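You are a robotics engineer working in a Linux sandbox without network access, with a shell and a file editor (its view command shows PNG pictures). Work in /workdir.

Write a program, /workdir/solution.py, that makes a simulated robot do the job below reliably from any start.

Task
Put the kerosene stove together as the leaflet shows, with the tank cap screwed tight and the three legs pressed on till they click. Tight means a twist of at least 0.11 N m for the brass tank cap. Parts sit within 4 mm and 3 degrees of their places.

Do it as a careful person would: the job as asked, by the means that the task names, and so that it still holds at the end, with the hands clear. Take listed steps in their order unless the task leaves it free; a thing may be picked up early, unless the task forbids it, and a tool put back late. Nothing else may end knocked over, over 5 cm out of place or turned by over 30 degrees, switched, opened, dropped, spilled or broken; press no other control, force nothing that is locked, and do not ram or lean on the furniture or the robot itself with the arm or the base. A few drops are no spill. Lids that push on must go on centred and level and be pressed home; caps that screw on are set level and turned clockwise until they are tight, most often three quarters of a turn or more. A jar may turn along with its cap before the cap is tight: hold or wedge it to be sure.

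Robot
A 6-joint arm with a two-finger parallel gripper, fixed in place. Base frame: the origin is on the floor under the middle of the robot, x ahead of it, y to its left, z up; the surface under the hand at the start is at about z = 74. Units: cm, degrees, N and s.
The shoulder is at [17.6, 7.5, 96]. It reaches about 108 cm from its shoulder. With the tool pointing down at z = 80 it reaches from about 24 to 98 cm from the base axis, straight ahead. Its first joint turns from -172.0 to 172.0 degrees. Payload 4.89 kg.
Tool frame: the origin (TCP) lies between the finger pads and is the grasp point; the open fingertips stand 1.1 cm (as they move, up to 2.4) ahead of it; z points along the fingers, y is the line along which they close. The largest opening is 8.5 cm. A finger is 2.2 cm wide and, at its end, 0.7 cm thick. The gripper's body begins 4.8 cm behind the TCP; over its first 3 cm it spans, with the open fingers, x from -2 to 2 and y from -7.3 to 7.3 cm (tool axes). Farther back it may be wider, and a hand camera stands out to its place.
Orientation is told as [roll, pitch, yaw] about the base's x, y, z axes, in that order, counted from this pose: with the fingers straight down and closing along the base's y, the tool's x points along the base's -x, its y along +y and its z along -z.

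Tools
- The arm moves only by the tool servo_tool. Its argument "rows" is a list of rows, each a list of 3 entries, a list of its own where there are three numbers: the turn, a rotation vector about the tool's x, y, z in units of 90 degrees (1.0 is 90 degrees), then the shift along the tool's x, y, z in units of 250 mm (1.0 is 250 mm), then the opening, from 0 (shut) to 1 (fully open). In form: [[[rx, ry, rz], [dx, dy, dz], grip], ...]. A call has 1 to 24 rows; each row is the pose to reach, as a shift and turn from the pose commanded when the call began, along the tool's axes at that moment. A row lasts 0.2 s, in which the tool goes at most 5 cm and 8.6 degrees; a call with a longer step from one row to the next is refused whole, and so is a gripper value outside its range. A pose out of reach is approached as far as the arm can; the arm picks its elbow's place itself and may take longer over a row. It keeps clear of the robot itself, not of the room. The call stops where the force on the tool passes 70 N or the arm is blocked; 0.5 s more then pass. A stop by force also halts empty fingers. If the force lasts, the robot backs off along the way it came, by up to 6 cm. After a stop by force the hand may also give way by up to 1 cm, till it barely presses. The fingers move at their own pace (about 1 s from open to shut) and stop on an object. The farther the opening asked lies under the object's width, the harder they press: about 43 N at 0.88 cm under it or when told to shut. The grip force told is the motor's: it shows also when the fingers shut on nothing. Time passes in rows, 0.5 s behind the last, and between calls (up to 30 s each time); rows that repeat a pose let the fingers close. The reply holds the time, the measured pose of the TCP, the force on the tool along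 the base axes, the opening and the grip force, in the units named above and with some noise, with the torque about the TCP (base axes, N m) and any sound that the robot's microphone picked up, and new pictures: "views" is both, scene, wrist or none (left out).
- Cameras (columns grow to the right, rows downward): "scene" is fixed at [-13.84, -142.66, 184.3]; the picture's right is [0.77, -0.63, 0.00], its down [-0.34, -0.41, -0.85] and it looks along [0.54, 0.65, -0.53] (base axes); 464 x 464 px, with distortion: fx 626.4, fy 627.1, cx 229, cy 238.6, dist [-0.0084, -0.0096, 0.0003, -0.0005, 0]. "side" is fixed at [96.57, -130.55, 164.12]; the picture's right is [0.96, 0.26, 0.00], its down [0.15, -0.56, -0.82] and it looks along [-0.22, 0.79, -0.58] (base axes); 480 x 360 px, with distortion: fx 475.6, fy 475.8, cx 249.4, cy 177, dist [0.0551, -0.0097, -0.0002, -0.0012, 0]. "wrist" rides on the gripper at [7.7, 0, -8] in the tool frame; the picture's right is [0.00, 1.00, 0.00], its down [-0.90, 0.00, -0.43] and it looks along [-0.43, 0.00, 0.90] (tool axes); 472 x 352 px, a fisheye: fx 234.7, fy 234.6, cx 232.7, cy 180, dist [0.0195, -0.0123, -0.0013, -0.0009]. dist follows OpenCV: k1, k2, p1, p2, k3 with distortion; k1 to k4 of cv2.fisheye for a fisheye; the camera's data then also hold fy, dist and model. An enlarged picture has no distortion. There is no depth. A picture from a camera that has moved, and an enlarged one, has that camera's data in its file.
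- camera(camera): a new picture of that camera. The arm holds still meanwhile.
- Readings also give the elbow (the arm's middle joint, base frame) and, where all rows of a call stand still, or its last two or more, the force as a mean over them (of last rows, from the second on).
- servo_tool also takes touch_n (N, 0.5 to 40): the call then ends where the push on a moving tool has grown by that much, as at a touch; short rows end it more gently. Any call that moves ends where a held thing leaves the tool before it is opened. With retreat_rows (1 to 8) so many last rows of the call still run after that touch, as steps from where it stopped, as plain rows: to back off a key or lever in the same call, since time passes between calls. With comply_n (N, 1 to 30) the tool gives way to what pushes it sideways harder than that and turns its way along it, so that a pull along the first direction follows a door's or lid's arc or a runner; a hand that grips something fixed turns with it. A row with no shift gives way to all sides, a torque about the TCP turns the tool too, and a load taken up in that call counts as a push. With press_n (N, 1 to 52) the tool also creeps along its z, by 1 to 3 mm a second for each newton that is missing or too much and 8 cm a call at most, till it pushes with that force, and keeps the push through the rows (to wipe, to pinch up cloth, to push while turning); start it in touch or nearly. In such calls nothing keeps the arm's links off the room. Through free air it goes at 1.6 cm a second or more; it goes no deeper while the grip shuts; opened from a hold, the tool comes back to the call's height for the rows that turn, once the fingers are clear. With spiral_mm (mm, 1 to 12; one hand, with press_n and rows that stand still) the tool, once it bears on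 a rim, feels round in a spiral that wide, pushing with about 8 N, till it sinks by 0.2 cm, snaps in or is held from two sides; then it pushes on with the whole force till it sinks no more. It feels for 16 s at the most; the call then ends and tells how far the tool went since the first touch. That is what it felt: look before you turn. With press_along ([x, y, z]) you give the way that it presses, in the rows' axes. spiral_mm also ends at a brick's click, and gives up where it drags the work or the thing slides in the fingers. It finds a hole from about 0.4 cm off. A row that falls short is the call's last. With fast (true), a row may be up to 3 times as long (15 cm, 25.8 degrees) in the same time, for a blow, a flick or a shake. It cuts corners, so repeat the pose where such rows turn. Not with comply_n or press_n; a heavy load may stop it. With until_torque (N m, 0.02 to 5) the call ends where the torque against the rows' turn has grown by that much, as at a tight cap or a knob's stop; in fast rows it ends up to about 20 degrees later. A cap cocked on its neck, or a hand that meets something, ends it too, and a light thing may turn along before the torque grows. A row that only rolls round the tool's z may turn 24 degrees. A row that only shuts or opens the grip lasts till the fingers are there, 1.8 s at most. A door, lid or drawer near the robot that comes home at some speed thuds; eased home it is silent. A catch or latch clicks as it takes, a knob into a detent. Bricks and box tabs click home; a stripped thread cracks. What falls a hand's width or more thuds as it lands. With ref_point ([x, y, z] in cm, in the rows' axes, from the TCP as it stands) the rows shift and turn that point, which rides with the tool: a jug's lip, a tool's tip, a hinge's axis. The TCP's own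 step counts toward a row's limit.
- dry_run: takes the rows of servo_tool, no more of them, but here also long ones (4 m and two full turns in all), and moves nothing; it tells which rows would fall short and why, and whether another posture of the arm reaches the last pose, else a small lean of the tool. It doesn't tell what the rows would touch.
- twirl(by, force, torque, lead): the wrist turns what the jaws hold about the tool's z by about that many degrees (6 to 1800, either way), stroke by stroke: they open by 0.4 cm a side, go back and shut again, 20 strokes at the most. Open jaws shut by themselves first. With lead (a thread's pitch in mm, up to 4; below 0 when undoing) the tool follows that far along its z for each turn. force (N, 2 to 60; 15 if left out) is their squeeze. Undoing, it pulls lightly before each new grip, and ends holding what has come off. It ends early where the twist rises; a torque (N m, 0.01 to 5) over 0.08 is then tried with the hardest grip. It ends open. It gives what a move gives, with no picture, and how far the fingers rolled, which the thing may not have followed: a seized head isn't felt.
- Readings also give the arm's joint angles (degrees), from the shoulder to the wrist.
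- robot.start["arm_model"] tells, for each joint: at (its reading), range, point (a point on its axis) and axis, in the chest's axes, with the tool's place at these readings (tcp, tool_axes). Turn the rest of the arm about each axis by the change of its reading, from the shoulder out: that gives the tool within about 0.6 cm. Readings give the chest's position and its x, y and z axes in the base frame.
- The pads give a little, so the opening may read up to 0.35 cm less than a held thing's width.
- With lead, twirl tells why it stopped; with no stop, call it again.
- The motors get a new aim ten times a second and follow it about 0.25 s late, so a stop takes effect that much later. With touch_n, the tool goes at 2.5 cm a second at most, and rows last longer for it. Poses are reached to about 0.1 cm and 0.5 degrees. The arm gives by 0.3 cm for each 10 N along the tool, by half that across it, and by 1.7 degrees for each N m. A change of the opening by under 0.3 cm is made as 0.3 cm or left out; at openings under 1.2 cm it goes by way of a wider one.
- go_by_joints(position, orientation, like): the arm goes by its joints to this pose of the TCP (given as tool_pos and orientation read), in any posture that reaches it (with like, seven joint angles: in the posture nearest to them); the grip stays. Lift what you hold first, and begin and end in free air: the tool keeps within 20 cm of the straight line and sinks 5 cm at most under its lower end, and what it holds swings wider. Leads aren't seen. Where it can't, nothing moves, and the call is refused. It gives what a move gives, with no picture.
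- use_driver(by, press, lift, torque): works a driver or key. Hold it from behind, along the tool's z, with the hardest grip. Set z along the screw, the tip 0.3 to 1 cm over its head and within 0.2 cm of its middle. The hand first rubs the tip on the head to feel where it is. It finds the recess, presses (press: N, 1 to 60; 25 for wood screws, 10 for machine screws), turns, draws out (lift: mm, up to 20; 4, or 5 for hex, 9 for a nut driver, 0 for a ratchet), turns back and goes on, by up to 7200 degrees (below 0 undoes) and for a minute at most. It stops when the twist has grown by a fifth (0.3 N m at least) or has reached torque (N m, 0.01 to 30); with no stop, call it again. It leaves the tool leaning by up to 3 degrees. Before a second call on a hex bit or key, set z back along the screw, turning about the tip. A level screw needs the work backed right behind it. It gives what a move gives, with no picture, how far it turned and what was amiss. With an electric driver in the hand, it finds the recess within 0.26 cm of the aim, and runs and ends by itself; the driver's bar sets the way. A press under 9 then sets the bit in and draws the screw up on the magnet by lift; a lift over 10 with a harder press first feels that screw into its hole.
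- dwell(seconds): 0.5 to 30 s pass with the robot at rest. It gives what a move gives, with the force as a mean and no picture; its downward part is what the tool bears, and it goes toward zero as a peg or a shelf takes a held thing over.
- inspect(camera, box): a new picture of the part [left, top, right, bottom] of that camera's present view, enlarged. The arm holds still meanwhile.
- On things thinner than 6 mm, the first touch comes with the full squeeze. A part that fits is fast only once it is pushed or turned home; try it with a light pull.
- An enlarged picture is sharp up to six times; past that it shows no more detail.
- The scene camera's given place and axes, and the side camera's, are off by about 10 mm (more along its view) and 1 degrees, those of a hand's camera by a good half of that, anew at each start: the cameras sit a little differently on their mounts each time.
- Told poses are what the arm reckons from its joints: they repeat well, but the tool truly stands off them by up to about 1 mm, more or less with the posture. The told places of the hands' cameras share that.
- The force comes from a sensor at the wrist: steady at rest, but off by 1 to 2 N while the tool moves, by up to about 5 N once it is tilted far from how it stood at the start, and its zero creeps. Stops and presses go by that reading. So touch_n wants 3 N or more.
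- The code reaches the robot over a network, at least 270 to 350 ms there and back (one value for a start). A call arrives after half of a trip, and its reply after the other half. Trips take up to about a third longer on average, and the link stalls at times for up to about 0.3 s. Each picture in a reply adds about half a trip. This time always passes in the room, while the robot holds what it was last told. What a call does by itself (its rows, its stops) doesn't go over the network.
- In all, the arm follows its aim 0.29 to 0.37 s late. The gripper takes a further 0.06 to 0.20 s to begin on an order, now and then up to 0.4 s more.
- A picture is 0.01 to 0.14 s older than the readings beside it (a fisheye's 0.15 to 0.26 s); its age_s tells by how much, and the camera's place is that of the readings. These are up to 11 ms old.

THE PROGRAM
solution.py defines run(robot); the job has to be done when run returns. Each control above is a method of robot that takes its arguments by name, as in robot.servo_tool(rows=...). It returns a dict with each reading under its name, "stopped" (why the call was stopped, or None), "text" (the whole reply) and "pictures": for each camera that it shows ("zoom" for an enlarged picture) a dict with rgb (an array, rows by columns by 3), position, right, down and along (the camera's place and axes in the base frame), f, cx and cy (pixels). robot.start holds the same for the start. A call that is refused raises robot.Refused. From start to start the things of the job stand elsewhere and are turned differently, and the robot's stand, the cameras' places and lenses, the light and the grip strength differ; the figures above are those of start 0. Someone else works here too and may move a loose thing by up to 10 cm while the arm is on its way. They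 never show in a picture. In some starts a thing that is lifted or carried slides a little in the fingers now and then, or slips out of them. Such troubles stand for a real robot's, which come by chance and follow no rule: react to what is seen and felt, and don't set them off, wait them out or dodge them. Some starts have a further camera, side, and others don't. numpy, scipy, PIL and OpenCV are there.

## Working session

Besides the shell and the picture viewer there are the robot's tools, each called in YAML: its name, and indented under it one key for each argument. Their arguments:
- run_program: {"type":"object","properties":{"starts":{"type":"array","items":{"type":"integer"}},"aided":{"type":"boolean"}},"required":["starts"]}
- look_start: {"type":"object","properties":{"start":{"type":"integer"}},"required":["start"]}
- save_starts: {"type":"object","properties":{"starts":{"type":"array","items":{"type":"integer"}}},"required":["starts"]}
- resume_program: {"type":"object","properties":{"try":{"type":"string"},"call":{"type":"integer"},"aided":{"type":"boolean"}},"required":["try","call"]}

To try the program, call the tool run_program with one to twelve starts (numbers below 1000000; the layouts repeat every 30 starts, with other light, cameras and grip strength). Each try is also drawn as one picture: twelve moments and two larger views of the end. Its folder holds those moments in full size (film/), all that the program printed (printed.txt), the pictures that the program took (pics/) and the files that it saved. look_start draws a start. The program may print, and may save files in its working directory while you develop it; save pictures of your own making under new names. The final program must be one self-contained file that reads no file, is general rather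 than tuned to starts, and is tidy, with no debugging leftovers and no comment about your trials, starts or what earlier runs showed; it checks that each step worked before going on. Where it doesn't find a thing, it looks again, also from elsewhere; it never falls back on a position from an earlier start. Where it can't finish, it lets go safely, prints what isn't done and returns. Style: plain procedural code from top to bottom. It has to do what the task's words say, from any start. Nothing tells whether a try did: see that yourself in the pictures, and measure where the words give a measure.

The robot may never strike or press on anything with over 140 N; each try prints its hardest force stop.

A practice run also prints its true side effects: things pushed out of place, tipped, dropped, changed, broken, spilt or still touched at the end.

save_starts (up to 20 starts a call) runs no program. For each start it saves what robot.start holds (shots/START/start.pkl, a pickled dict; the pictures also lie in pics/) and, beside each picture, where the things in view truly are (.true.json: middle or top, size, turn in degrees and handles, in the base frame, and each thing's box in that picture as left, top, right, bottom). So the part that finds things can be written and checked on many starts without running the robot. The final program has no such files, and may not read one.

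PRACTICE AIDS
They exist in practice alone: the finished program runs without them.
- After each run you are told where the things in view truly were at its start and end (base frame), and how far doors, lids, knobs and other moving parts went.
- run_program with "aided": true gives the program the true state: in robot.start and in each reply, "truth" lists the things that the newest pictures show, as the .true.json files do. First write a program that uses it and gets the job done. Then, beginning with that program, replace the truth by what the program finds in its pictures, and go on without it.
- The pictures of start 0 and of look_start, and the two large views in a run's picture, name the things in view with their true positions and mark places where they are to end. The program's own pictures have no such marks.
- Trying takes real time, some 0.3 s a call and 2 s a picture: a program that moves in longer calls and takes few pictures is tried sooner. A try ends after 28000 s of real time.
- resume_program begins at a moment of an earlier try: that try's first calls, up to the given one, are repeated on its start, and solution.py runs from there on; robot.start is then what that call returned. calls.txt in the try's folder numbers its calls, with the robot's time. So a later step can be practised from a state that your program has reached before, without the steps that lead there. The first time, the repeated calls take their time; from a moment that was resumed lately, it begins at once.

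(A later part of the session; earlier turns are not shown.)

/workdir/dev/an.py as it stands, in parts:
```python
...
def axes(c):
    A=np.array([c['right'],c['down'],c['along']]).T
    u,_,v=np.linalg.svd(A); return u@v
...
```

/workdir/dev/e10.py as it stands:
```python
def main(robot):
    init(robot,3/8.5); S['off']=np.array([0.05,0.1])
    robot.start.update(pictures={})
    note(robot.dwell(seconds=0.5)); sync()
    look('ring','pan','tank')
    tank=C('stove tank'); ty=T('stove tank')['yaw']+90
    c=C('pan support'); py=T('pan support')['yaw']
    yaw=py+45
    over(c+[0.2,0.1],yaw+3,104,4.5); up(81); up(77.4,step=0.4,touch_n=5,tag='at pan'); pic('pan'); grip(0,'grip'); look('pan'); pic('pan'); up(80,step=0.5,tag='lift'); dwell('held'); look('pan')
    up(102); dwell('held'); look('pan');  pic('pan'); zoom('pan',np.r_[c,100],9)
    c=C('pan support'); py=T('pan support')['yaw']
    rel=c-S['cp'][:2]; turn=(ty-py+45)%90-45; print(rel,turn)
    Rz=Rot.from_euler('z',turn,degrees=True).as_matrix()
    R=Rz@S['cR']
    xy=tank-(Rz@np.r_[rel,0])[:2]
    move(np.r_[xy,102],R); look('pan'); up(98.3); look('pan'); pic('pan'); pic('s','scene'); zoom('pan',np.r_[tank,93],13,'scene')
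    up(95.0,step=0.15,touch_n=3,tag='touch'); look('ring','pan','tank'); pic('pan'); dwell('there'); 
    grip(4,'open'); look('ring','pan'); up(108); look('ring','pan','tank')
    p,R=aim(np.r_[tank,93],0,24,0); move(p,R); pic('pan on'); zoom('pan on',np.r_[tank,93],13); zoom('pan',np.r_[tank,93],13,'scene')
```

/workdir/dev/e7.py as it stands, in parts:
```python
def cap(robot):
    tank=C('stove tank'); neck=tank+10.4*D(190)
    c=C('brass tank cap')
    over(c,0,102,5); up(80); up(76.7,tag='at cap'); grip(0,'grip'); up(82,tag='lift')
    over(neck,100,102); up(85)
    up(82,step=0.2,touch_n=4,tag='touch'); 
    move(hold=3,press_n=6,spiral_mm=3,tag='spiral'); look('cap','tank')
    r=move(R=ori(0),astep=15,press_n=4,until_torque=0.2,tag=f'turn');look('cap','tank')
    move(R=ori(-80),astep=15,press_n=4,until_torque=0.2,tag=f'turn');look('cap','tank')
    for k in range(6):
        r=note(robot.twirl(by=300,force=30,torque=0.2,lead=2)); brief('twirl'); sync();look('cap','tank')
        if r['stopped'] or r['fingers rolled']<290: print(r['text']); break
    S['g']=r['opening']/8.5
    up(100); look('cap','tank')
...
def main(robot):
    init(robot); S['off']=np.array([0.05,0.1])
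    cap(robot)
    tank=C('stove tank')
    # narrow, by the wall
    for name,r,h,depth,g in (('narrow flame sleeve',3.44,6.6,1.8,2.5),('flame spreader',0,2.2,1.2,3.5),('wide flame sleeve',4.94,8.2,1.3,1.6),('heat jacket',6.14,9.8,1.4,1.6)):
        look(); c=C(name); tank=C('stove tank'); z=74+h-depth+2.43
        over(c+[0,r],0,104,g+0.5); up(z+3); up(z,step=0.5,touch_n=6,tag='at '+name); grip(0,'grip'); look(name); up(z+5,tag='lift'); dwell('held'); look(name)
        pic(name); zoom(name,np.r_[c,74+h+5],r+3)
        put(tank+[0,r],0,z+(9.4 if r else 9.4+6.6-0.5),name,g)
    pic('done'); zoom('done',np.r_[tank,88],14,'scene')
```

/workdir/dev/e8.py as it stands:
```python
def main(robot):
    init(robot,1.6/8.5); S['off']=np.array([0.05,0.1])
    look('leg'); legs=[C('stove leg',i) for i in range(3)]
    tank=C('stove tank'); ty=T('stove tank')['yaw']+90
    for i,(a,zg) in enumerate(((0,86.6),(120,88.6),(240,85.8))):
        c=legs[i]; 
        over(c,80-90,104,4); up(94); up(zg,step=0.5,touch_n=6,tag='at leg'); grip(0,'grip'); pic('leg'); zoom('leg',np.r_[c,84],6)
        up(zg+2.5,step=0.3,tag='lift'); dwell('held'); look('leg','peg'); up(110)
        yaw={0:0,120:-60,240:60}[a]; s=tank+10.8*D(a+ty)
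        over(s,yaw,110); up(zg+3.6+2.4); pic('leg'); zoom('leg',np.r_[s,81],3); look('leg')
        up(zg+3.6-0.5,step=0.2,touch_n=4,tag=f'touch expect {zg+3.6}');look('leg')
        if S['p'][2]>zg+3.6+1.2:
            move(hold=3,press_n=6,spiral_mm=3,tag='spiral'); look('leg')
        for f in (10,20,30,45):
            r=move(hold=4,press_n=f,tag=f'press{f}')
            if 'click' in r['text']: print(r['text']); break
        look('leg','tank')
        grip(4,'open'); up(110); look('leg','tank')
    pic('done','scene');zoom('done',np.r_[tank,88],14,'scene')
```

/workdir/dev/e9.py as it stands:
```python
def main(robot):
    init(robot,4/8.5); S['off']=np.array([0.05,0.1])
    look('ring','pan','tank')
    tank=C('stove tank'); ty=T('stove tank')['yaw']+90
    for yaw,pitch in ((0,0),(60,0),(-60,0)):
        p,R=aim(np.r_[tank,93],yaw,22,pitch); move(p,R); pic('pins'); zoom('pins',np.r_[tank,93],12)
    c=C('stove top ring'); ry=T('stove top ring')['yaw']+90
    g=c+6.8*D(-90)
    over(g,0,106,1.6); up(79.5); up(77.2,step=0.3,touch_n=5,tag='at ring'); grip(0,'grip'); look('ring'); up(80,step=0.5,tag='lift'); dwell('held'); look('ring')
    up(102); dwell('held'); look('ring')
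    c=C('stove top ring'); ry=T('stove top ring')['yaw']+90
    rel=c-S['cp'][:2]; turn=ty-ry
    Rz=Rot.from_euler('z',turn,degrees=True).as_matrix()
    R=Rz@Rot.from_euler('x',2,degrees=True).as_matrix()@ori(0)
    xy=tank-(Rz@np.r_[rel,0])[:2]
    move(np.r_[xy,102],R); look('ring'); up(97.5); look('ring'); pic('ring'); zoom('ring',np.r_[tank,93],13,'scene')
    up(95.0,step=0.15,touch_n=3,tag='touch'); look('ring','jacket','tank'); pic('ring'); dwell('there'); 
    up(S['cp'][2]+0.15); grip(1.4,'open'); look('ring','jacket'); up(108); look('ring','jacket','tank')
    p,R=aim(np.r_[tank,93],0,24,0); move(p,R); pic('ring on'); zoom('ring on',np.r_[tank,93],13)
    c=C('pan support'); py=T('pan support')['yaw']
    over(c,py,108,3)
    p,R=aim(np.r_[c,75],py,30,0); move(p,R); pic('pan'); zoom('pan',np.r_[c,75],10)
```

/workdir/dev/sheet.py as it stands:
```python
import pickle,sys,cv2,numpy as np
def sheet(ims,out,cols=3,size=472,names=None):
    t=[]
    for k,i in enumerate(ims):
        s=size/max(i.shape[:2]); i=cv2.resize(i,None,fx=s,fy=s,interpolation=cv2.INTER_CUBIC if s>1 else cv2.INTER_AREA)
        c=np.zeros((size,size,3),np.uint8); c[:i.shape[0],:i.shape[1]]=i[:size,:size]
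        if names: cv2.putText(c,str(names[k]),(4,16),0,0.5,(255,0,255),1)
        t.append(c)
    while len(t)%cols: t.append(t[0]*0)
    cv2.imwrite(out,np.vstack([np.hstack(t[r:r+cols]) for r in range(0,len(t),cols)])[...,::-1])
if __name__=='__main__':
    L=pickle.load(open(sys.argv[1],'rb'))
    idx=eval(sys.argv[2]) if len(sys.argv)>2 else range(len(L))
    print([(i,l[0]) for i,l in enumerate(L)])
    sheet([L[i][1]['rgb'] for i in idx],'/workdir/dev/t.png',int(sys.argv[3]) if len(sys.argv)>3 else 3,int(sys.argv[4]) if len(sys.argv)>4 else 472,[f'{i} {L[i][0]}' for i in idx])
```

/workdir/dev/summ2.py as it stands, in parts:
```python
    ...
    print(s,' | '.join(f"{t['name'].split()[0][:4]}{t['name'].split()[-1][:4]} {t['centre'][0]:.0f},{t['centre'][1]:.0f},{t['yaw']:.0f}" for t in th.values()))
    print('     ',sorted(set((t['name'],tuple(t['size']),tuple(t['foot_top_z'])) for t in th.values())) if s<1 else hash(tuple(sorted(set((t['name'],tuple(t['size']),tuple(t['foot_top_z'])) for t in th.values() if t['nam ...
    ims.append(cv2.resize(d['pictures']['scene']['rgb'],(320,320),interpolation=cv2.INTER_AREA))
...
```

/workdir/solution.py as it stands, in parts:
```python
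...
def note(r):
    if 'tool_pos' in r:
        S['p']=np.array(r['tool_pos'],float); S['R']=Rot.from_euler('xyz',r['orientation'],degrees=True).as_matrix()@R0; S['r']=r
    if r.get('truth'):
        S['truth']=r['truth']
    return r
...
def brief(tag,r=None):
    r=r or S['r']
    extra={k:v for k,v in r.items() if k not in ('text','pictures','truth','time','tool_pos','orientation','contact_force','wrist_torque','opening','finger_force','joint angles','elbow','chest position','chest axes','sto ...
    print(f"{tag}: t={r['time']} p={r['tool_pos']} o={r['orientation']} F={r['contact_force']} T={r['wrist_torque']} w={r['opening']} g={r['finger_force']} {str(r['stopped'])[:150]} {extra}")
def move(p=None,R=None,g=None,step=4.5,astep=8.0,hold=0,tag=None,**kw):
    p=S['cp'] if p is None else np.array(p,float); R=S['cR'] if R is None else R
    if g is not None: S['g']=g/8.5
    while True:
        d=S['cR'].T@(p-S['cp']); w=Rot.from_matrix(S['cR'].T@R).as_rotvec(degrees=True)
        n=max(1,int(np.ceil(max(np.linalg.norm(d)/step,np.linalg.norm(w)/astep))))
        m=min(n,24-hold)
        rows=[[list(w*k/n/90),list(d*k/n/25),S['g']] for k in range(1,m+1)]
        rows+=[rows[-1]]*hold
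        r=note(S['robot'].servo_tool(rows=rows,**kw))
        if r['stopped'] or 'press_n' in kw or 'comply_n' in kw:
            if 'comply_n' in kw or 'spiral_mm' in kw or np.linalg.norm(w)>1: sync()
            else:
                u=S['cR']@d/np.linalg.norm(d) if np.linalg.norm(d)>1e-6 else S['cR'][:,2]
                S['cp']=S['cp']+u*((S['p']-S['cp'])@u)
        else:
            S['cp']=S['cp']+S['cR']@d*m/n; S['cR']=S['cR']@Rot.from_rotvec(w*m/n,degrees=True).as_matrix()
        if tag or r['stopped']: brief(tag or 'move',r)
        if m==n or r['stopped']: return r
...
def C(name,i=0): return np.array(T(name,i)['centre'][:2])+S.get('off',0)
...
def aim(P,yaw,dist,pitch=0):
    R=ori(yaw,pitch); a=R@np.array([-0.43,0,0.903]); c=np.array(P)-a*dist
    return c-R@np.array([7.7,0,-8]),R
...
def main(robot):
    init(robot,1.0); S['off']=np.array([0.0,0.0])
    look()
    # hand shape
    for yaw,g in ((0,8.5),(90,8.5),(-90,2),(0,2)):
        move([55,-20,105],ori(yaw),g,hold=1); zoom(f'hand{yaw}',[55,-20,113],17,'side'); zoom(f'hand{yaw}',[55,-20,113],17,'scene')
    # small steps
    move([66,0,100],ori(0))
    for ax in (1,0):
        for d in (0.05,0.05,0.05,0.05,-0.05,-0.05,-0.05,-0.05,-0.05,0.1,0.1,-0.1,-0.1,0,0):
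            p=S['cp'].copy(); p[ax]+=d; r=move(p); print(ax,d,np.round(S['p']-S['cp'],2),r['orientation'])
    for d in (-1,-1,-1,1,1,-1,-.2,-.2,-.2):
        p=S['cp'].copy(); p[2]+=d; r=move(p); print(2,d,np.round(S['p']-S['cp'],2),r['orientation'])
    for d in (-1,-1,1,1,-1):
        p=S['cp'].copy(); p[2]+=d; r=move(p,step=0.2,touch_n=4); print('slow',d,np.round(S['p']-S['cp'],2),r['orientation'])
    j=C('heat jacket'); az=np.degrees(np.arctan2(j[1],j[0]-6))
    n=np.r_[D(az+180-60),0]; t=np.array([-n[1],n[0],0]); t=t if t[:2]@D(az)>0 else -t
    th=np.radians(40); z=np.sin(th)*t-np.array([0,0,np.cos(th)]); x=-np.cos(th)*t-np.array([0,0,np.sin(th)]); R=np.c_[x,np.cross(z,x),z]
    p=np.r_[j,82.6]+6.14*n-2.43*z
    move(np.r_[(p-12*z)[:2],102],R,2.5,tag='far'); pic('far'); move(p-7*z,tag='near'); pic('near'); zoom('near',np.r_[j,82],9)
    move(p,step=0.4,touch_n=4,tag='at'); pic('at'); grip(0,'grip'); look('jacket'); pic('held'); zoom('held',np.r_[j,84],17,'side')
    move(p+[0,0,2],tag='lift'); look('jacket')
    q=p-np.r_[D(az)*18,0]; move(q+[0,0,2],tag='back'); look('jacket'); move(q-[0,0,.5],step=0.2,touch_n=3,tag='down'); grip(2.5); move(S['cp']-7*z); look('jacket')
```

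```bash
cd /workdir; head -20 runs/016_start2/printed.txt | cut -c1-150; python3 dev/sheet.py runs/016_start2/log.pkl "[0,1,2,3,4,5,6,7,8,9,11,13]" 4 440
```

```text
1 0.05 [ 0.03  0.04 -0.01] [0.1, 0.1, 0.2]
1 0.05 [ 0.05 -0.01  0.  ] [0.1, 0.1, 0.2]
1 0.05 [-0.05  0.01  0.03] [0.1, 0.1, 0.2]
1 0.05 [0.04 0.04 0.01] [0.1, 0.1, 0.2]
1 -0.05 [0.04 0.09 0.02] [0.1, 0.1, 0.2]
1 -0.05 [ 0.02 -0.02 -0.01] [0.1, 0.1, 0.2]
1 -0.05 [ 0.02  0.04 -0.01] [0.1, 0.1, 0.2]
1 -0.05 [ 0.02  0.09 -0.01] [0.1, 0.1, 0.2]
1 -0.05 [ 0.01 -0.   -0.02] [0.1, 0.1, 0.2]
1 0.1 [ 0.02  0.04 -0.01] [0.1, 0.1, 0.2]
1 0.1 [ 0.03  0.08 -0.01] [0.1, 0.1, 0.2]
1 -0.1 [ 0.02  0.02 -0.01] [0.1, 0.1, 0.2]
1 -0.1 [ 0.02 -0.03  0.  ] [0.1, 0.1, 0.2]
1 0 [ 0.02 -0.02  0.  ] [0.1, 0.1, 0.2]
1 0 [ 0.02 -0.02  0.  ] [0.1, 0.1, 0.2]
0 0.05 [-0.03 -0.02  0.  ] [0.1, 0.1, 0.2]
0 0.05 [ 0.01  0.07 -0.02] [0.1, 0.1, 0.2]
0 0.05 [ 0.03 -0.   -0.01] [0.1, 0.1, 0.2]
0 0.05 [-0.02  0.01 -0.01] [0.1, 0.1, 0.2]
0 -0.05 [ 0.03  0.01 -0.01] [0.1, 0.1, 0.2]
[(0, 'hand0'), (1, 'hand0'), (2, 'hand90'), (3, 'hand90'), (4, 'hand-90'), (5, 'hand-90'), (6, 'hand0'), (7, 'hand0'), (8, 'far'), (9, 'near'), (10, 'near'), (11, 'at'), (12, 'held'), (13, 'held')]
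```

View /workdir/dev/t.png

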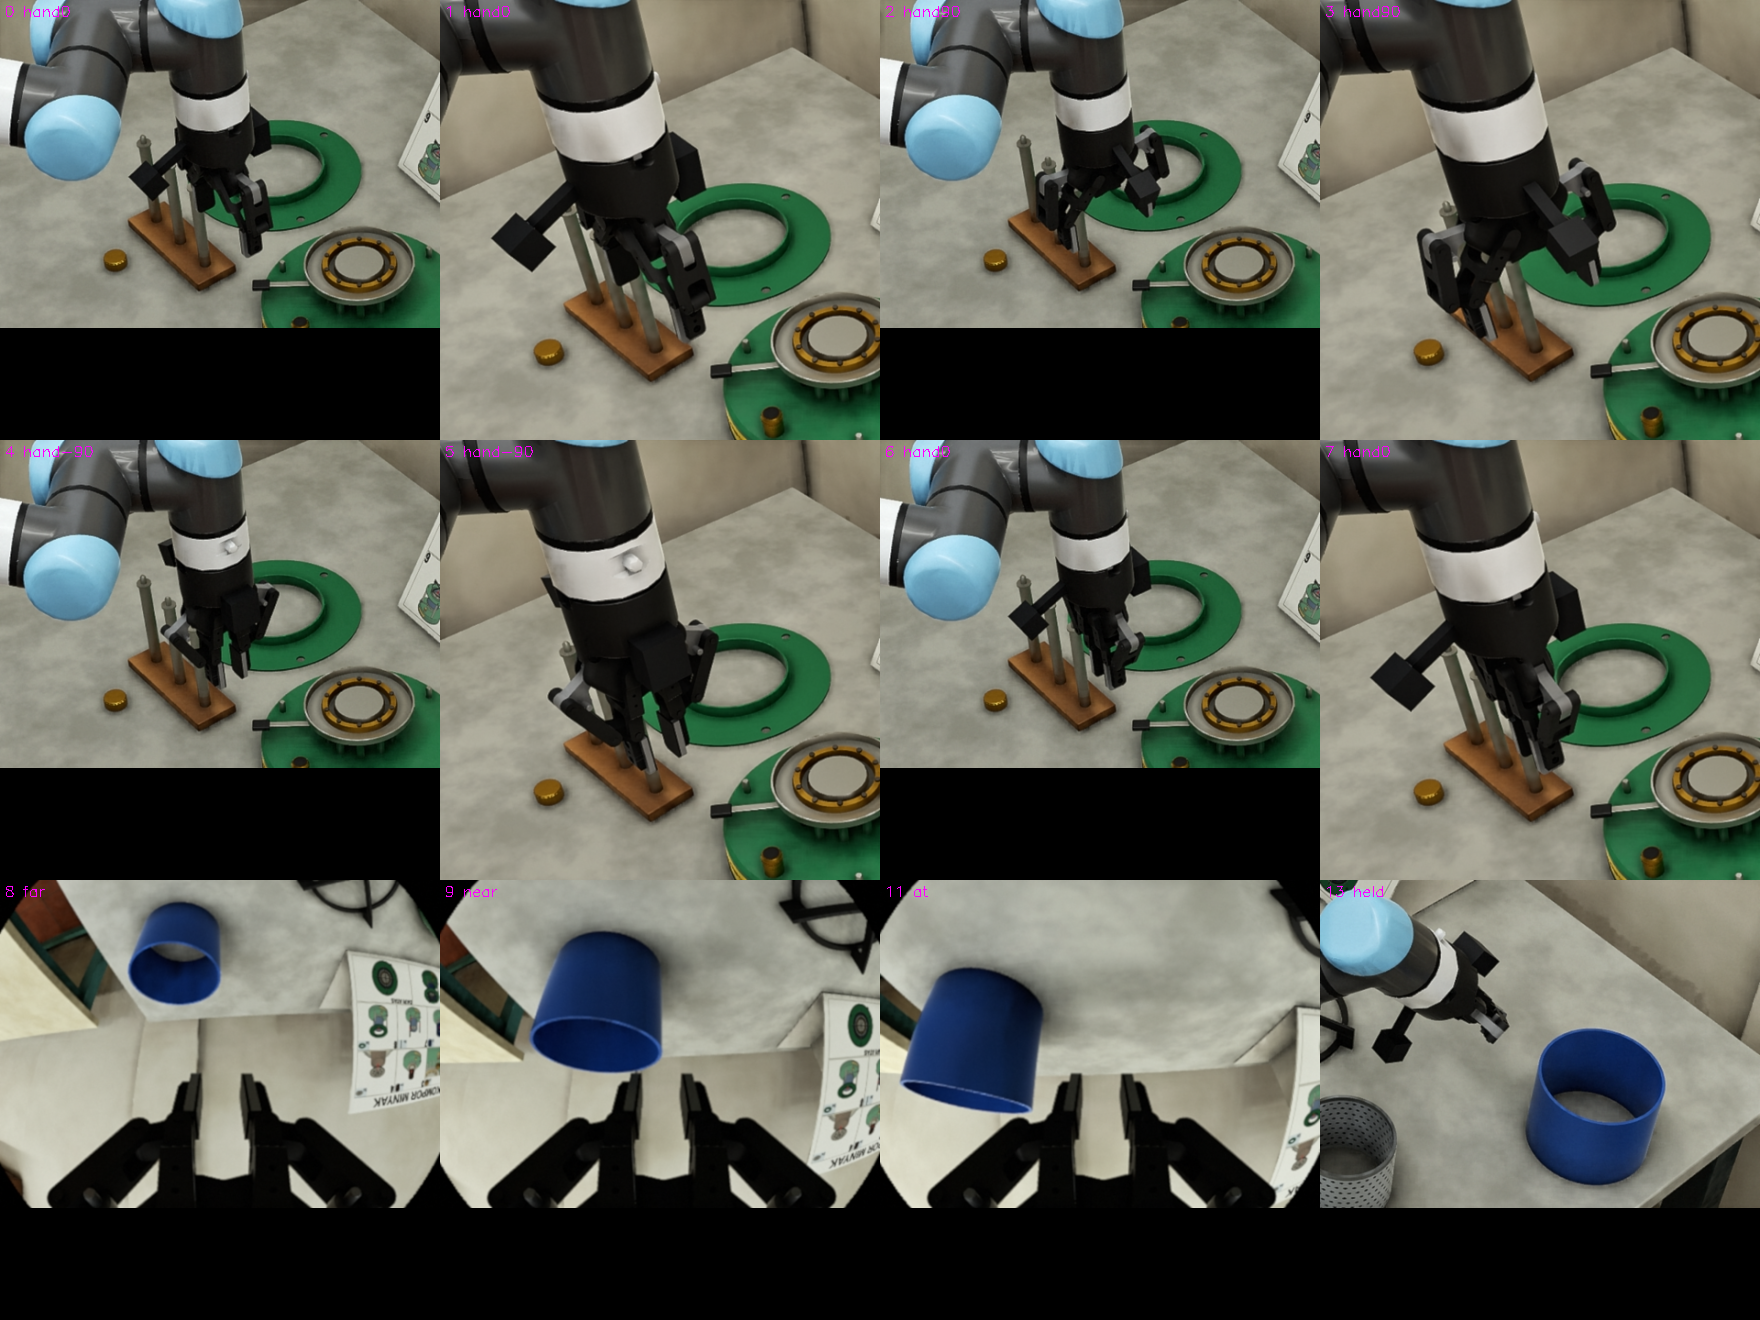

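```bash
cd /workdir; df -h . | tail -1; cat > dev/a1.py <<'EOF'
import numpy as np, pickle
from types import SimpleNamespace as NS
from scipy.spatial.transform import Rotation
np.set_printoptions(suppress=True,legacy='1.25',precision=2)
DOWN=np.diag([-1.,1,-1]); UP=np.array([0,0,1.]); TIP=2.43
LOG=[]
def rot(v): return Rotation.from_rotvec(v,degrees=True).as_matrix()
def rotvec(m): return Rotation.from_matrix(m).as_rotvec(degrees=True)
def spin(a): return rot([0,0,a])
def heading(a): return spin(a)[:,0]
def wrap(a,p=360): return (a+p/2)%p-p/2
def bearing(p): return np.degrees(np.arctan2(p[1],p[0]-6))
def lean_of(up):
    k=np.cross(UP,up); s=np.linalg.norm(k)
    return k*np.degrees(np.arctan2(s,up[2]))/max(s,1e-9)
def axes_at(yaw,lean=(0,0,0)): return rot(lean)@spin(yaw)@DOWN
def yaw_lean(p,axes):
    lean=lean_of(-axes[:,2]); f=rot(-lean)@axes@DOWN; mid=bearing(p)-12
    return np.r_[mid+wrap(np.degrees(np.arctan2(f[1,0],f[0,0]))-mid),lean]
def stretch(p,axes):
    z=axes[:,2]; W=p-24.2*z-[6,0,96]; a=np.arctan2(W[1],W[0])-np.arcsin(13.4/np.hypot(*W[:2]))
    n=np.array([-np.sin(a),np.cos(a),0]); k=np.cross(n,z); k/=np.linalg.norm(k)
    return np.linalg.norm(W-13.4*n+10*k)
A=NS()
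def note(r):
    A.r=r; A.pos=np.array(r['tool_pos'],float); A.axes=Rotation.from_euler('xyz',r['orientation'],degrees=True).as_matrix()@DOWN
    if r.get('heard'): print('   heard',r['heard'],r['time'])
    return r
def sync(): A.aim,A.aim_axes=A.pos.copy(),A.axes.copy()
def brief(tag):
    r=A.r; print(f"{tag}: t={r['time']} p={r['tool_pos']} o={r['orientation']} F={r['contact_force']} w={r['opening']} g={r['finger_force']} {str(r['stopped'])[:100]}")
def move(pos=None,axes=None,opening=None,step=4.5,turn=7.5,hold=0,tag=None,**opt):
    pos=A.aim if pos is None else np.array(pos,float); axes=A.aim_axes if axes is None else axes
    if opening is not None: A.opening=opening
    p0,a0,a1=A.aim.copy(),yaw_lean(A.aim,A.aim_axes),yaw_lean(pos,axes)
    n=int(max(1,np.ceil(np.linalg.norm(pos-p0)/step),np.ceil((abs(a1[0]-a0[0])+np.linalg.norm((a1-a0)[1:]))/turn)))
    path=[(p0+(pos-p0)*k/n,axes_at(*(lambda a:(a[0],a[1:]))(a0+(a1-a0)*k/n))) for k in range(1,n+1)]
    path+=path[-1:]*hold; per=int(min(22,170//turn))
    for k in range(0,len(path),per):
        part=path[k:k+per]
        rows=[[list(rotvec(A.aim_axes.T@R)/90),list(A.aim_axes.T@(p-A.aim)/25),A.opening/8.5] for p,R in part]
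        r=note(A.robot.servo_tool(rows=rows,**opt))
        A.aim,A.aim_axes=part[-1][0].copy(),part[-1][1]
        if r['stopped'] or 'press_n' in opt: A.aim=A.aim+A.axes[:,2]*((A.pos-A.aim)@A.axes[:,2])
        if np.linalg.norm(A.pos-A.aim)>0.3 or np.linalg.norm(rotvec(A.axes.T@A.aim_axes))>1.5 or 'spiral_mm' in opt: sync()
        if r['stopped']: break
    if np.linalg.norm(pos-p0)>8 and not r['stopped']:
        A.aim=A.aim+0.3*(A.pos-A.aim); A.aim_axes=A.aim_axes@rot(0.3*rotvec(A.aim_axes.T@A.axes))
    if tag or r['stopped'] or any('reach' in k for k in r): brief(tag or 'move')
    return r
def up(z,**kw): return move(np.r_[A.aim[:2],z],**kw)
def travel(pos,axes,z,opening=None):
    if A.aim[2]<z-0.1: up(z)
    r=move(np.r_[pos[:2],max(z,pos[2])],axes,opening)
    if pos[2]<z-0.1 and not r['stopped']: r=move(pos)
    return r
def grip(w,tag=None): return move(opening=w,hold=1,tag=tag)
TR={}
def keep(truth):
    seen={}
    for t in truth: seen.setdefault(t['name'],[]).append(t)
    for n,ts in seen.items():
        for t in ts:
            old=TR.setdefault(n,[])
            if n=='stove leg':
                if len(old)<3 and all(np.hypot(*(np.array(o['centre'])-t['centre'])[:2])>3 for o in old): old.append(t)
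            else:
                if old and n!=A.held and np.hypot(*(np.array(old[0]['centre'])-t['centre'])[:2])>1: print('   CHANGED',A.r['time'],n,old[0]['centre'],'->',t['centre'],t['tilt'],'tcp',A.pos)
                TR[n]=[t]
    A.truth=truth
def pic(tag,cam='wrist'):
    r=A.robot.camera(camera=cam); c=r['pictures'][cam]; keep(r['truth'])
    if cam=='wrist': A.pic=c; LOG.append(dict(tag=tag,cam=c,pos=A.pos,axes=A.axes,opening=A.r['opening'],truth=r['truth'],time=A.r['time'],held=A.held))
def project(c,P):
    q=(np.atleast_2d(P)-c['position'])@np.array([c['right'],c['down'],c['along']]).T
    r=np.hypot(q[:,0],q[:,1])+1e-9; t=np.arctan2(r,q[:,2]); k=c['dist']
    td=t*(1+k[0]*t**2+k[1]*t**4+k[2]*t**6+k[3]*t**8); x=q[:,0]/r*td; y=q[:,1]/r*td
    return np.c_[x*c['f']+c['cx'],y*c.get('fy',c['f'])+c['cy']]
def zoom(tag,P,rad):
    c=A.pic; u=project(c,P)[0]; h=rad*c['f']/np.linalg.norm(np.array(P)-c['position']); H,W=c['rgb'].shape[:2]
    r=A.robot.inspect(camera='wrist',box=[int(max(0,u[0]-h)),int(max(0,u[1]-h)),int(min(W,u[0]+h)),int(min(H,u[1]+h))])
    LOG.append(dict(LOG[-1],tag=tag+' zoom',cam=r['pictures']['zoom']))
def T(n): return TR[n][0]
def foot(n): return np.r_[T(n)['centre'][:2],T(n)['foot_top_z'][0]]
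def show(n):
    for t in A.truth:
        if t['name']==n and (n!='stove leg' or np.hypot(*(A.pos-t['centre'])[:2])<4): print('      ',n,t['centre'],'rel',A.axes.T@(t['centre']-A.pos),'yaw',t['yaw'],'tilt',t['tilt'],t['foot_top_z'])
def view_pose(P,yaw,dist,pitch=0):
    R=axes_at(yaw,heading(yaw+90)*pitch); return np.array(P)-R@(np.array([-0.26,0,0.966])*dist+[7.7,0,-8]),R
def hand_balls(w):
    b=[(0,s*(w/2+y),z,r) for s in (-1,1) for y,z,r in ((0.2,1.6,0.9),(0.4,0,1.1),(1.5,-3,1.8),(3.8-w/4,-6,2))]
    return np.array(b+[(0,0,-8,4),(0,0,-13,4.5),(0,0,-18,4.5),(8.7,0,-9.5,2.6),(-5.5,0,-12,3)])
def clearance(p,R,w,skip):
    b=hand_balls(w); P=p+b[:,:3]@R.T; d=9
    for n,ts in TR.items():
        if n in (skip,'stove leaflet','peg board'): continue
        for t in ts:
            if t is skip: continue
            cyl=[(12.5,79),(6.8,84.4)] if n=='stove tank' else [(t['size'][0]/2,t['foot_top_z'][1])]
            for r,top in cyl:
                d=min(d,(np.hypot(np.maximum(np.hypot(*(P[:,:2]-t['centre'][:2]).T)-r,0),np.maximum(P[:,2]-top,0))-b[:,3]).min())
    return d
def best(cands,w,skip):
    def cost(c):
        a=yaw_lean(*c); rel=abs(a[0]-bearing(c[0])+12)
        return -40*min(clearance(*c,w,skip),3)+0.3*rel+3*np.linalg.norm(a[1:])+(1000 if rel>150 else 0)+100*max(0,stretch(c[0]+[0,0,5],c[1])-80.3)
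    return min(cands,key=cost)
PARTS={'brass tank cap':(0,2.7,5,2.88),'narrow flame sleeve':(3.44,7.23,3,0.45),'flame spreader':(0,3.43,4,1.34),'wide flame sleeve':(4.94,9.33,2.4,0.35),'heat jacket':(6.14,10.83,2.4,0.3),'stove top ring':(6.8,3.2,1.8,0.35),'pan support':(0,3.5,4.5,2.69)}
def grasp(n):
    r,h,w,_=PARTS[n]; c=foot(n); c[2]=74; C=[]
    if n=='pan support': C=[(c+h*UP,axes_at(T(n)['yaw']+45+90*k)) for k in range(4)]
    elif n=='stove top ring':
        for k in range(3):
            for s in (-1,1):
                a=T(n)['yaw']+90+120*k+5*s; C.append((c+h*UP+r*heading(a),axes_at(a+90*s)))
    else:
        for yaw in range(-180,180,15):
            for s in (-1,1): C.append((c+h*UP+s*r*heading(yaw+90),axes_at(yaw)))
        if r:
            az=bearing(c); rim=c+(h-TIP+1.4)*UP-r*heading(az)
            for th in range(4,64,2):
                for s in (-1,1):
                    R=axes_at(az+90*s,-th*heading(az+90)); C.append((rim-R[:,2]*(TIP-1.4-0.6*np.sin(np.radians(th))),R))
    return best(C,w,n)
def safe_z(extra=()):
    return max(t['foot_top_z'][1] for n,ts in TR.items() if n not in ('stove leaflet',A.held) for t in ts)+2
def look_at(P,tag):
    az=bearing(P)
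    for pitch in range(0,-50,-5):
        p,R=view_pose(P,az,32,pitch); p[2]=max(p[2],safe_z()+3)
        if stretch(p,R)<79: break
    travel(p,R,safe_z()+3,8.5); pic(tag)
def pick(n):
    for attempt in range(3):
        look_at(foot(n),'look '+n)
        p,R=grasp(n); th=np.linalg.norm(lean_of(-R[:,2])); w=PARTS[n][2]+4*np.tan(np.radians(th))
        print('pick',n,p,yaw_lean(p,R),'clear',round(clearance(p,R,w,n),1))
        c0=foot(n); q=p-5*R[:,2]; z=safe_z()+3
        travel(q-R[:,2]*max(0,(z-q[2]))*(th>0),R,z,w); move(q); pic('hover '+n)
        if np.linalg.norm(foot(n)-c0)>0.5: continue
        move(p,step=0.5,touch_n=5,tag='at'); grip(0,'grip'); pic('gripped '+n); show(n)
        if A.r['opening']<0.15: grip(w); move(q); continue
        A.held=n; move(A.aim+3*UP,step=1.5,tag='lift')
        if th>0: move(A.aim-heading(bearing(p))*18+4*UP,axes_at(yaw_lean(p,R)[0]),tag='in')
        return True
def tank_frame(): return np.r_[T('stove tank')['centre'][:2],74],T('stove tank')['yaw']+90
def lost(n):
    brief('LOST '+n); pic('lost '+n); A.held=None; up(104,opening=8.5); pic('lost '+n); pic('s','scene'); print('   now',[ (t['centre'],t['tilt'],t['foot_top_z']) for t in A.truth if t['name']==n]); return False
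def held_foot(n):
    t=min([t for t in A.truth if t['name']==n] or [T(n)],key=lambda t:np.linalg.norm(A.pos-t['centre']))
    return np.r_[t['centre'][:2],t['centre'][2]-t['size'][2]/2],t
def put(n,rel,seat,yaw,lead,lean=(0,0,0),offset=None):
    "rel: place in tank frame; seat: foot z"
    pic('carried '+n); show(n); f,t=held_foot(n); off=A.axes.T@(f-A.pos); drop=-(A.axes@off)[2]
    c,ty=tank_frame(); R=axes_at(yaw,lean); goal=c+spin(ty)@rel; goal[2]=seat+lead
    travel(goal-R@off,R,max(safe_z()+drop,seat+lead+drop))
    for k in range(3):
        if A.r['opening']<0.15: return lost(n)
        pic('above '+n); show(n); f,t=held_foot(n)
        if k==0 and n in ('brass tank cap','stove leg'): zoom('above '+n,f-UP*1,4)
        if A.r['opening']<0.15 or np.linalg.norm(f-A.pos)>20: return lost(n)
        c,ty=tank_frame(); goal=c+spin(ty)@rel; d=np.r_[(goal-f)[:2],0]; z=A.aim[2]+seat-f[2]
        move(A.aim+d); up(z+1.7); up(z-0.7,step=0.2,touch_n=3.5,tag=f'touch expect {z:.2f}')
        if A.r['opening']<0.15: return lost(n)
        if A.pos[2]<z+0.45: return True
        if n in ('brass tank cap','stove leg'):
            move(hold=3,press_n=6,spiral_mm=3,tag='spiral')
            if A.pos[2]<z+0.45: return True
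        up(z+lead)
    return True
def release(n,w):
    grip(w); A.held=None; up(A.aim[2]+7); pic('placed '+n); show(n)
def main(robot):
    A.robot=robot; A.opening=8.5; A.held=None; note(robot.start); sync(); keep(robot.start['truth'])
    for x,y in ((48,-36),(72,-38),(76,0),(72,36),(48,34),(48,0)):
        travel([x,y,112],axes_at(bearing([x,y])*0.5),108); pic('survey')
    c,ty=tank_frame()
    for yaw,dist,pitch in ((0,34,0),(70,24,10),(0,21,-8),(-70,24,10),(-130,30,20)):
        p,R=view_pose(c+9*UP,yaw,dist,pitch); p[2]=max(p[2],94); travel(p,R,96); pic('calib')
    n='brass tank cap'
    for attempt in range(2):
        if not pick(n): return
        if put(n,10.4*heading(190),80.85,0,3.5): break
        if T(n)['tilt']>10: return
    move(axes=axes_at(-120),turn=15,press_n=4,until_torque=0.2,tag='turn')
    for k in range(5):
        r=note(robot.twirl(by=300,force=30,torque=0.2,lead=2)); brief('twirl'); sync()
        if r['stopped']: break
    A.opening=r['opening']; release(n,5)
    for n,seat,w,lead in (('narrow flame sleeve',83.4,2.5,3),('flame spreader',89.4,3.5,3),('wide flame sleeve',83.4,1.6,9),('heat jacket',83.4,1.6,9)):
        for attempt in range(2):
            if not pick(n): return
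            if put(n,np.zeros(3),seat,0,lead): break
            if T(n)['tilt']>10: return
        release(n,w)
    n='stove leg'
    for a,yaw in ((0,50),(120,-60),(240,60)):
        b=foot('peg board'); look_at(b+8*UP,'look leg'); b=foot('peg board')
        legs=[t for t in A.truth if t['name']==n and np.hypot(*(b-t['centre'])[:2])<7]
        if not legs: return
        t=legs[0]; TR[n]=[u for u in A.truth if u['name']==n]; p=np.r_[t['centre'][:2],86.5]
        p,R=best([(p,axes_at(T('peg board')['yaw']+90*s)) for s in (-1,1)]+[(p,axes_at(T('peg board')['yaw']+90*s+e)) for s in (-1,1) for e in (-30,30,-60,60)],4,t)
        travel(p+8*UP,R,98,4); pic('hover leg'); move(p,step=0.5,touch_n=5,tag='at'); grip(0,'grip'); A.held=n; up(89,step=0.5); TR[n].remove(t)
        if not put(n,10.8*heading(a),79.1,yaw+tank_frame()[1],4.5): return
        for f in (12,22,32,44):
            r=move(hold=4,press_n=f,tag=f'press{f}')
            if r.get('heard'): break
        grip(4); A.held=None; up(100); pic('placed leg'); show(n); TR[n]=[u for u in A.truth if u['name']==n]
    c,ty=tank_frame()
    for yaw in (0,60):
        travel(*view_pose(c+18*UP,yaw,26,15),100,8.5); pic('pins')
    n='stove top ring'
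    for attempt in range(2):
        if not pick(n): return
        pic('lifted ring'); y0=yaw_lean(A.pos,A.axes)[0]; yaw=wrap(y0+tank_frame()[1]-T(n)['yaw']-90,120)
        side=np.sign((A.axes.T@(foot(n)-A.pos))[1])
        if put(n,np.zeros(3),92.3,yaw,2.5,heading(yaw)*1.5*side): break
        if T(n)['tilt']>10: return
    up(A.aim[2]+0.15); release(n,1.4)
    n='pan support'
    for attempt in range(2):
        if not pick(n): return
        if put(n,np.zeros(3),92.5,tank_frame()[1]+45,2.5): break
        if T(n)['tilt']>10: return
    release(n,4); travel(*view_pose(c+20*UP,0,28,15),104,8.5); pic('done')
    print('DONE')
def run(robot):
    try: main(robot)
    finally: pickle.dump(LOG,open('log.pkl','wb'))
EOF
cp dev/a1.py solution.py
```

```text
/dev/vda        252G  1.8G   80G   3% /
```

run_program:
  starts: [2,0]
  aided: true

```text
start 2: the program ran to its end; ended at 495 s after 256 calls; force stops 0; side effects: none; picture: runs/017_start2/film.png
truly, at the start (base frame, cm): stove tank middle [75.0, -15.0, 79.1], turned -90.0 degrees; narrow flame sleeve middle [55.9, -38.9, 77.3], turned -143.0 degrees; wide flame sleeve middle [70.3, -59.4, 78.1], turned 152.0 degrees; heat jacket middle [92.0, -64.2, 78.9], turned 176.0 degrees; flame spreader middle [53.0, -15.5, 75.1], turned 10.0 degrees; stove top ring middle [82.6, 16.3, 74.8], turned -75.0 degrees; pan support middle [79.9, -37.9, 75.6], turned -67.0 degrees; brass tank cap middle [55.7, 13.7, 74.7], turned -110.0 degrees; stove leg middle [63.9, 16.7, 82.6], turned -88.0 degrees; stove leg middle [64.1, 10.9, 82.6], turned -88.0 degrees; stove leg middle [64.3, 5.1, 82.6], turned -88.0 degrees; peg board middle [64.1, 10.9, 75.4], turned -88.0 degrees
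truly, at the end (base frame, cm): stove tank middle [74.8, -15.1, 79.1], turned -91.0 degrees; narrow flame sleeve middle [74.8, -15.2, 86.7], turned -97.0 degrees; wide flame sleeve middle [74.7, -15.2, 87.5], turned -152.0 degrees; heat jacket middle [74.9, -15.2, 88.3], turned -58.0 degrees; flame spreader middle [74.9, -15.2, 90.5], turned 40.0 degrees; stove top ring middle [74.8, -15.1, 93.0], turned -91.0 degrees; pan support middle [74.7, -14.9, 94.1], turned -1.0 degrees; brass tank cap middle [64.5, -16.7, 81.2], turned 162.0 degrees; stove leg middle [85.6, -15.3, 86.2], turned -101.0 degrees; stove leg middle [69.6, -5.6, 86.2], turned -90.0 degrees; stove leg middle [69.2, -24.3, 86.2], turned -31.0 degrees; stove leaflet middle [106.1, -14.6, 87.3], turned -92.0 degrees
lt 0 [77.9, 92.3]
       stove leg [69.2, -24.4, 90.8] rel [ 0.02 -0.01  3.89] yaw -31.0 tilt 0 [83.6, 98.0]
touch expect 90.19: t=408.7 p=[69.16, -24.27, 90.24] o=[0.0, -0.1, 58.8] F=[0.3, 0.2, -0.5] w=1.68 g=59.0 stopped in row 11: the force on the tool changed by as much as was asked; the commanded pose now lie
   heard snap 410.7
press12: t=410.7 p=[69.15, -24.23, 90.12] o=[-0.2, 0.0, 58.8] F=[-4.6, 4.0, 11.0] w=1.68 g=59.3 None
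       stove leg [69.2, -24.3, 86.2] rel [ 0.01  0.08 13.26] yaw -31.0 tilt 0 [79.0, 93.4]
pick stove top ring [81.42  9.6  77.2 ] [-10.   0.  -0.   0.] clear 7.8
at: t=435.7 p=[81.39, 9.61, 77.23] o=[0.2, 0.2, -9.6] F=[-0.3, 0.1, -0.4] w=1.84 g=0.1 None
grip: t=437.7 p=[81.39, 9.61, 77.24] o=[0.1, 0.1, -10.3] F=[0.1, -0.1, -0.4] w=0.32 g=55.9 None
       stove top ring [82.6, 16.4, 74.8] rel [0.02 6.89 2.45] yaw -75.0 tilt 0 [74.0, 75.7]
lift: t=439.7 p=[81.35, 9.57, 80.2] o=[-0.1, 0.2, -10.1] F=[0.2, 0.1, -3.3] w=0.32 g=55.9 None
       stove top ring [82.6, 16.3, 77.6] rel [-0.06  6.85  2.59] yaw -74.0 tilt 1 [76.4, 78.8]
       stove top ring [74.7, -15.1, 95.7] rel [-0.    6.85  2.55] yaw -91.0 tilt 0 [94.7, 96.6]
touch expect 95.51: t=454.5 p=[71.66, -21.24, 95.52] o=[1.3, 0.1, -27.2] F=[0.1, 0.2, -2.8] w=0.32 g=55.8 stopped in row 12: the force on the tool changed by as much as was asked; the commanded pose now lie
       stove top ring [74.8, -15.1, 93.1] rel [0.03 6.71 9.71] yaw -91.0 tilt 0 [92.2, 93.9]
pick pan support [ 79.9 -37.9  77.5] [-22.   0.  -0.   0.] clear 5.0
at: t=470.1 p=[79.93, -37.89, 77.49] o=[0.1, -0.1, -22.0] F=[0.4, 0.7, -0.6] w=4.52 g=0.0 None
grip: t=472.4 p=[79.93, -37.86, 77.53] o=[0.0, -0.1, -22.0] F=[0.5, 0.9, 2.2] w=2.69 g=59.6 None
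       pan support [79.9, -38.0, 75.6] rel [-0.02 -0.14  1.93] yaw -67.0 tilt 0 [74.0, 77.2]
lift: t=474.3 p=[79.89, -37.86, 80.4] o=[0.1, 0.0, -22.0] F=[-0.1, 0.3, -2.7] w=2.75 g=33.9 None
       pan support [79.9, -37.9, 78.0] rel [-0.02 -0.04  2.4 ] yaw -67.0 tilt 1 [76.1, 80.0]
       pan support [74.7, -15.2, 96.6] rel [ 0.08 -0.07  2.39] yaw -1.0 tilt 1 [94.7, 98.5]
touch expect 96.50: t=486.9 p=[74.86, -15.02, 96.66] o=[-0.2, 0.0, 43.8] F=[-0.4, 0.4, -2.6] w=2.72 g=60.1 stopped in row 11: the force on the tool changed by as much as was asked; the commanded pose now lie
       pan support [74.7, -14.9, 94.1] rel [0.05 0.14 9.51] yaw -1.0 tilt 0 [92.5, 95.7]
move: t=494.4 p=[79.87, -15.02, 111.9] o=[0.4, 14.1, 2.2] F=[-0.7, 0.3, -1.8] w=8.48 g=0.2 None
DONE

start 0: the program ran to its end; ended at 193 s after 87 calls; force stops 0; side effects: none; picture: runs/017_start0/film.png
truly, at the start (base frame, cm): stove tank middle [75.0, -5.0, 79.1], turned -90.0 degrees; narrow flame sleeve middle [60.5, -24.9, 77.3], turned -99.0 degrees; wide flame sleeve middle [73.7, -56.8, 78.1], turned 2.0 degrees; heat jacket middle [95.1, -54.8, 78.9], turned 40.0 degrees; flame spreader middle [52.2, -8.7, 75.1], turned -94.0 degrees; stove top ring middle [83.4, 25.6, 74.8], turned -71.0 degrees; pan support middle [83.3, -29.6, 75.6], turned -50.0 degrees; brass tank cap middle [52.5, -0.1, 74.7], turned 138.0 degrees; stove leg middle [63.4, 24.2, 82.6], turned -113.0 degrees; stove leg middle [61.1, 18.8, 82.6], turned -113.0 degrees; stove leg middle [58.8, 13.5, 82.6], turned -113.0 degrees
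truly, at the end (base frame, cm): stove tank middle [75.0, -5.0, 79.1], turned -90.0 degrees; narrow flame sleeve middle [62.4, -22.9, 77.6], turned -89.0 degrees; wide flame sleeve middle [73.7, -56.8, 78.1], turned 2.0 degrees; heat jacket middle [95.1, -54.8, 78.9], turned 40.0 degrees; flame spreader middle [52.2, -8.7, 75.1], turned -94.0 degrees; stove top ring middle [83.4, 25.6, 74.8], turned -71.0 degrees; pan support middle [83.3, -29.6, 75.6], turned -50.0 degrees; brass tank cap middle [64.8, -6.8, 81.2], turned -145.0 degrees; stove leg middle [63.4, 24.2, 82.6], turned -113.0 degrees; stove leg middle [61.1, 18.8, 82.6], turned -113.0 degrees; stove leg middle [58.8, 13.5, 82.6], turned -113.0 degrees; stove leaflet middle [104.9, -5.0, 87.3], turned -90.0 degrees; peg board middle [61.1, 18.8, 75.4], turned -113.0 degrees
 yaw -147.0 tilt 0 [84.4, 85.9]
touch expect 83.65: t=71.6 p=[64.72, -6.77, 83.57] o=[-0.1, -0.1, -0.2] F=[0.1, 0.0, 0.6] w=2.88 g=42.5 stopped in row 11: the force on the tool changed by as much as was asked; the commanded pose now lie
turn: t=74.3 p=[64.77, -6.77, 83.51] o=[-0.1, -0.1, -120.1] F=[2.4, 2.7, 2.9] w=2.88 g=42.7 None
twirl: t=102.9 p=[64.75, -6.81, 83.42] o=[0.1, -0.2, -60.2] F=[0.5, 0.0, 0.4] w=4.35 g=0.2 None
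twirl: t=141.0 p=[64.73, -6.8, 83.37] o=[0.4, -0.2, 0.4] F=[0.7, -0.2, 0.1] w=4.35 g=0.0 the twist at the wrist rose to the torque asked for
       brass tank cap [64.8, -6.8, 81.2] rel [-0.07 -0.05  9.21] yaw -145.0 tilt 0 [80.4, 81.9]
pick narrow flame sleeve [ 62.22 -21.92  81.23] [-30.   0.  -0.   0.] clear 6.0
at: t=157.1 p=[62.17, -21.95, 81.25] o=[0.0, -0.2, -30.0] F=[-0.3, 0.3, 0.2] w=3.04 g=0.0 None
grip: t=159.0 p=[62.17, -21.95, 81.24] o=[0.0, -0.2, -30.0] F=[-0.2, 0.4, 0.3] w=0.45 g=39.7 None
       narrow flame sleeve [60.5, -24.9, 77.3] rel [-0.01 -3.39  3.94] yaw -98.0 tilt 0 [74.0, 80.6]
lift: t=160.8 p=[62.18, -21.96, 84.23] o=[0.0, -0.2, -30.0] F=[0.5, 0.8, -1.1] w=0.45 g=40.4 None
       narrow flame sleeve [60.5, -24.9, 80.3] rel [-0.   -3.39  3.93] yaw -98.0 tilt 0 [77.0, 83.6]
move: t=162.9 p=[62.16, -21.91, 98.39] o=[0.0, -0.2, -30.0] F=[-0.2, 0.5, -0.7] w=0.0 g=32.1 stopped in row 4: the held thing left the tool; the commanded pose is now the measured one
LOST narrow flame sleeve: t=168.0 p=[75.01, -1.61, 93.6] o=[-0.3, -0.1, 0.1] F=[0.1, 0.3, 0.3] w=0.0 g=31.7 None
   now [([60.6, -24.9, 77.3], 0, [74.0, 80.6])]
pick narrow flame sleeve [ 62.32 -21.92  81.23] [-30.   0.  -0.   0.] clear 5.9
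at: t=181.3 p=[62.35, -21.9, 81.21] o=[0.2, -0.1, -29.9] F=[0.1, 1.1, 0.3] w=3.04 g=0.1 None
grip: t=183.2 p=[62.35, -21.9, 81.21] o=[0.2, -0.1, -29.8] F=[0.5, 0.7, 0.0] w=0.48 g=39.6 None
       narrow flame sleeve [60.7, -24.8, 77.3] rel [-0.   -3.35  3.9 ] yaw -97.0 tilt 0 [74.0, 80.6]
lift: t=184.9 p=[62.32, -21.92, 84.27] o=[0.2, -0.1, -29.9] F=[0.5, 0.7, -0.3] w=0.45 g=39.2 None
       narrow flame sleeve [60.7, -24.9, 80.3] rel [-0.07 -3.4   3.96] yaw -97.0 tilt 0 [77.0, 83.6]
move: t=187.0 p=[62.31, -21.87, 99.11] o=[0.1, -0.3, -29.8] F=[0.5, 0.4, -0.5] w=0.0 g=34.9 stopped in row 4: the held thing left the tool; the commanded pose is now the measured one
LOST narrow flame sleeve: t=190.4 p=[74.94, -1.55, 93.64] o=[0.1, -0.1, 0.1] F=[-0.3, 0.8, 0.0] w=0.0 g=34.3 None
   now [([62.4, -22.9, 77.6], 90, [73.5, 81.7])]
```

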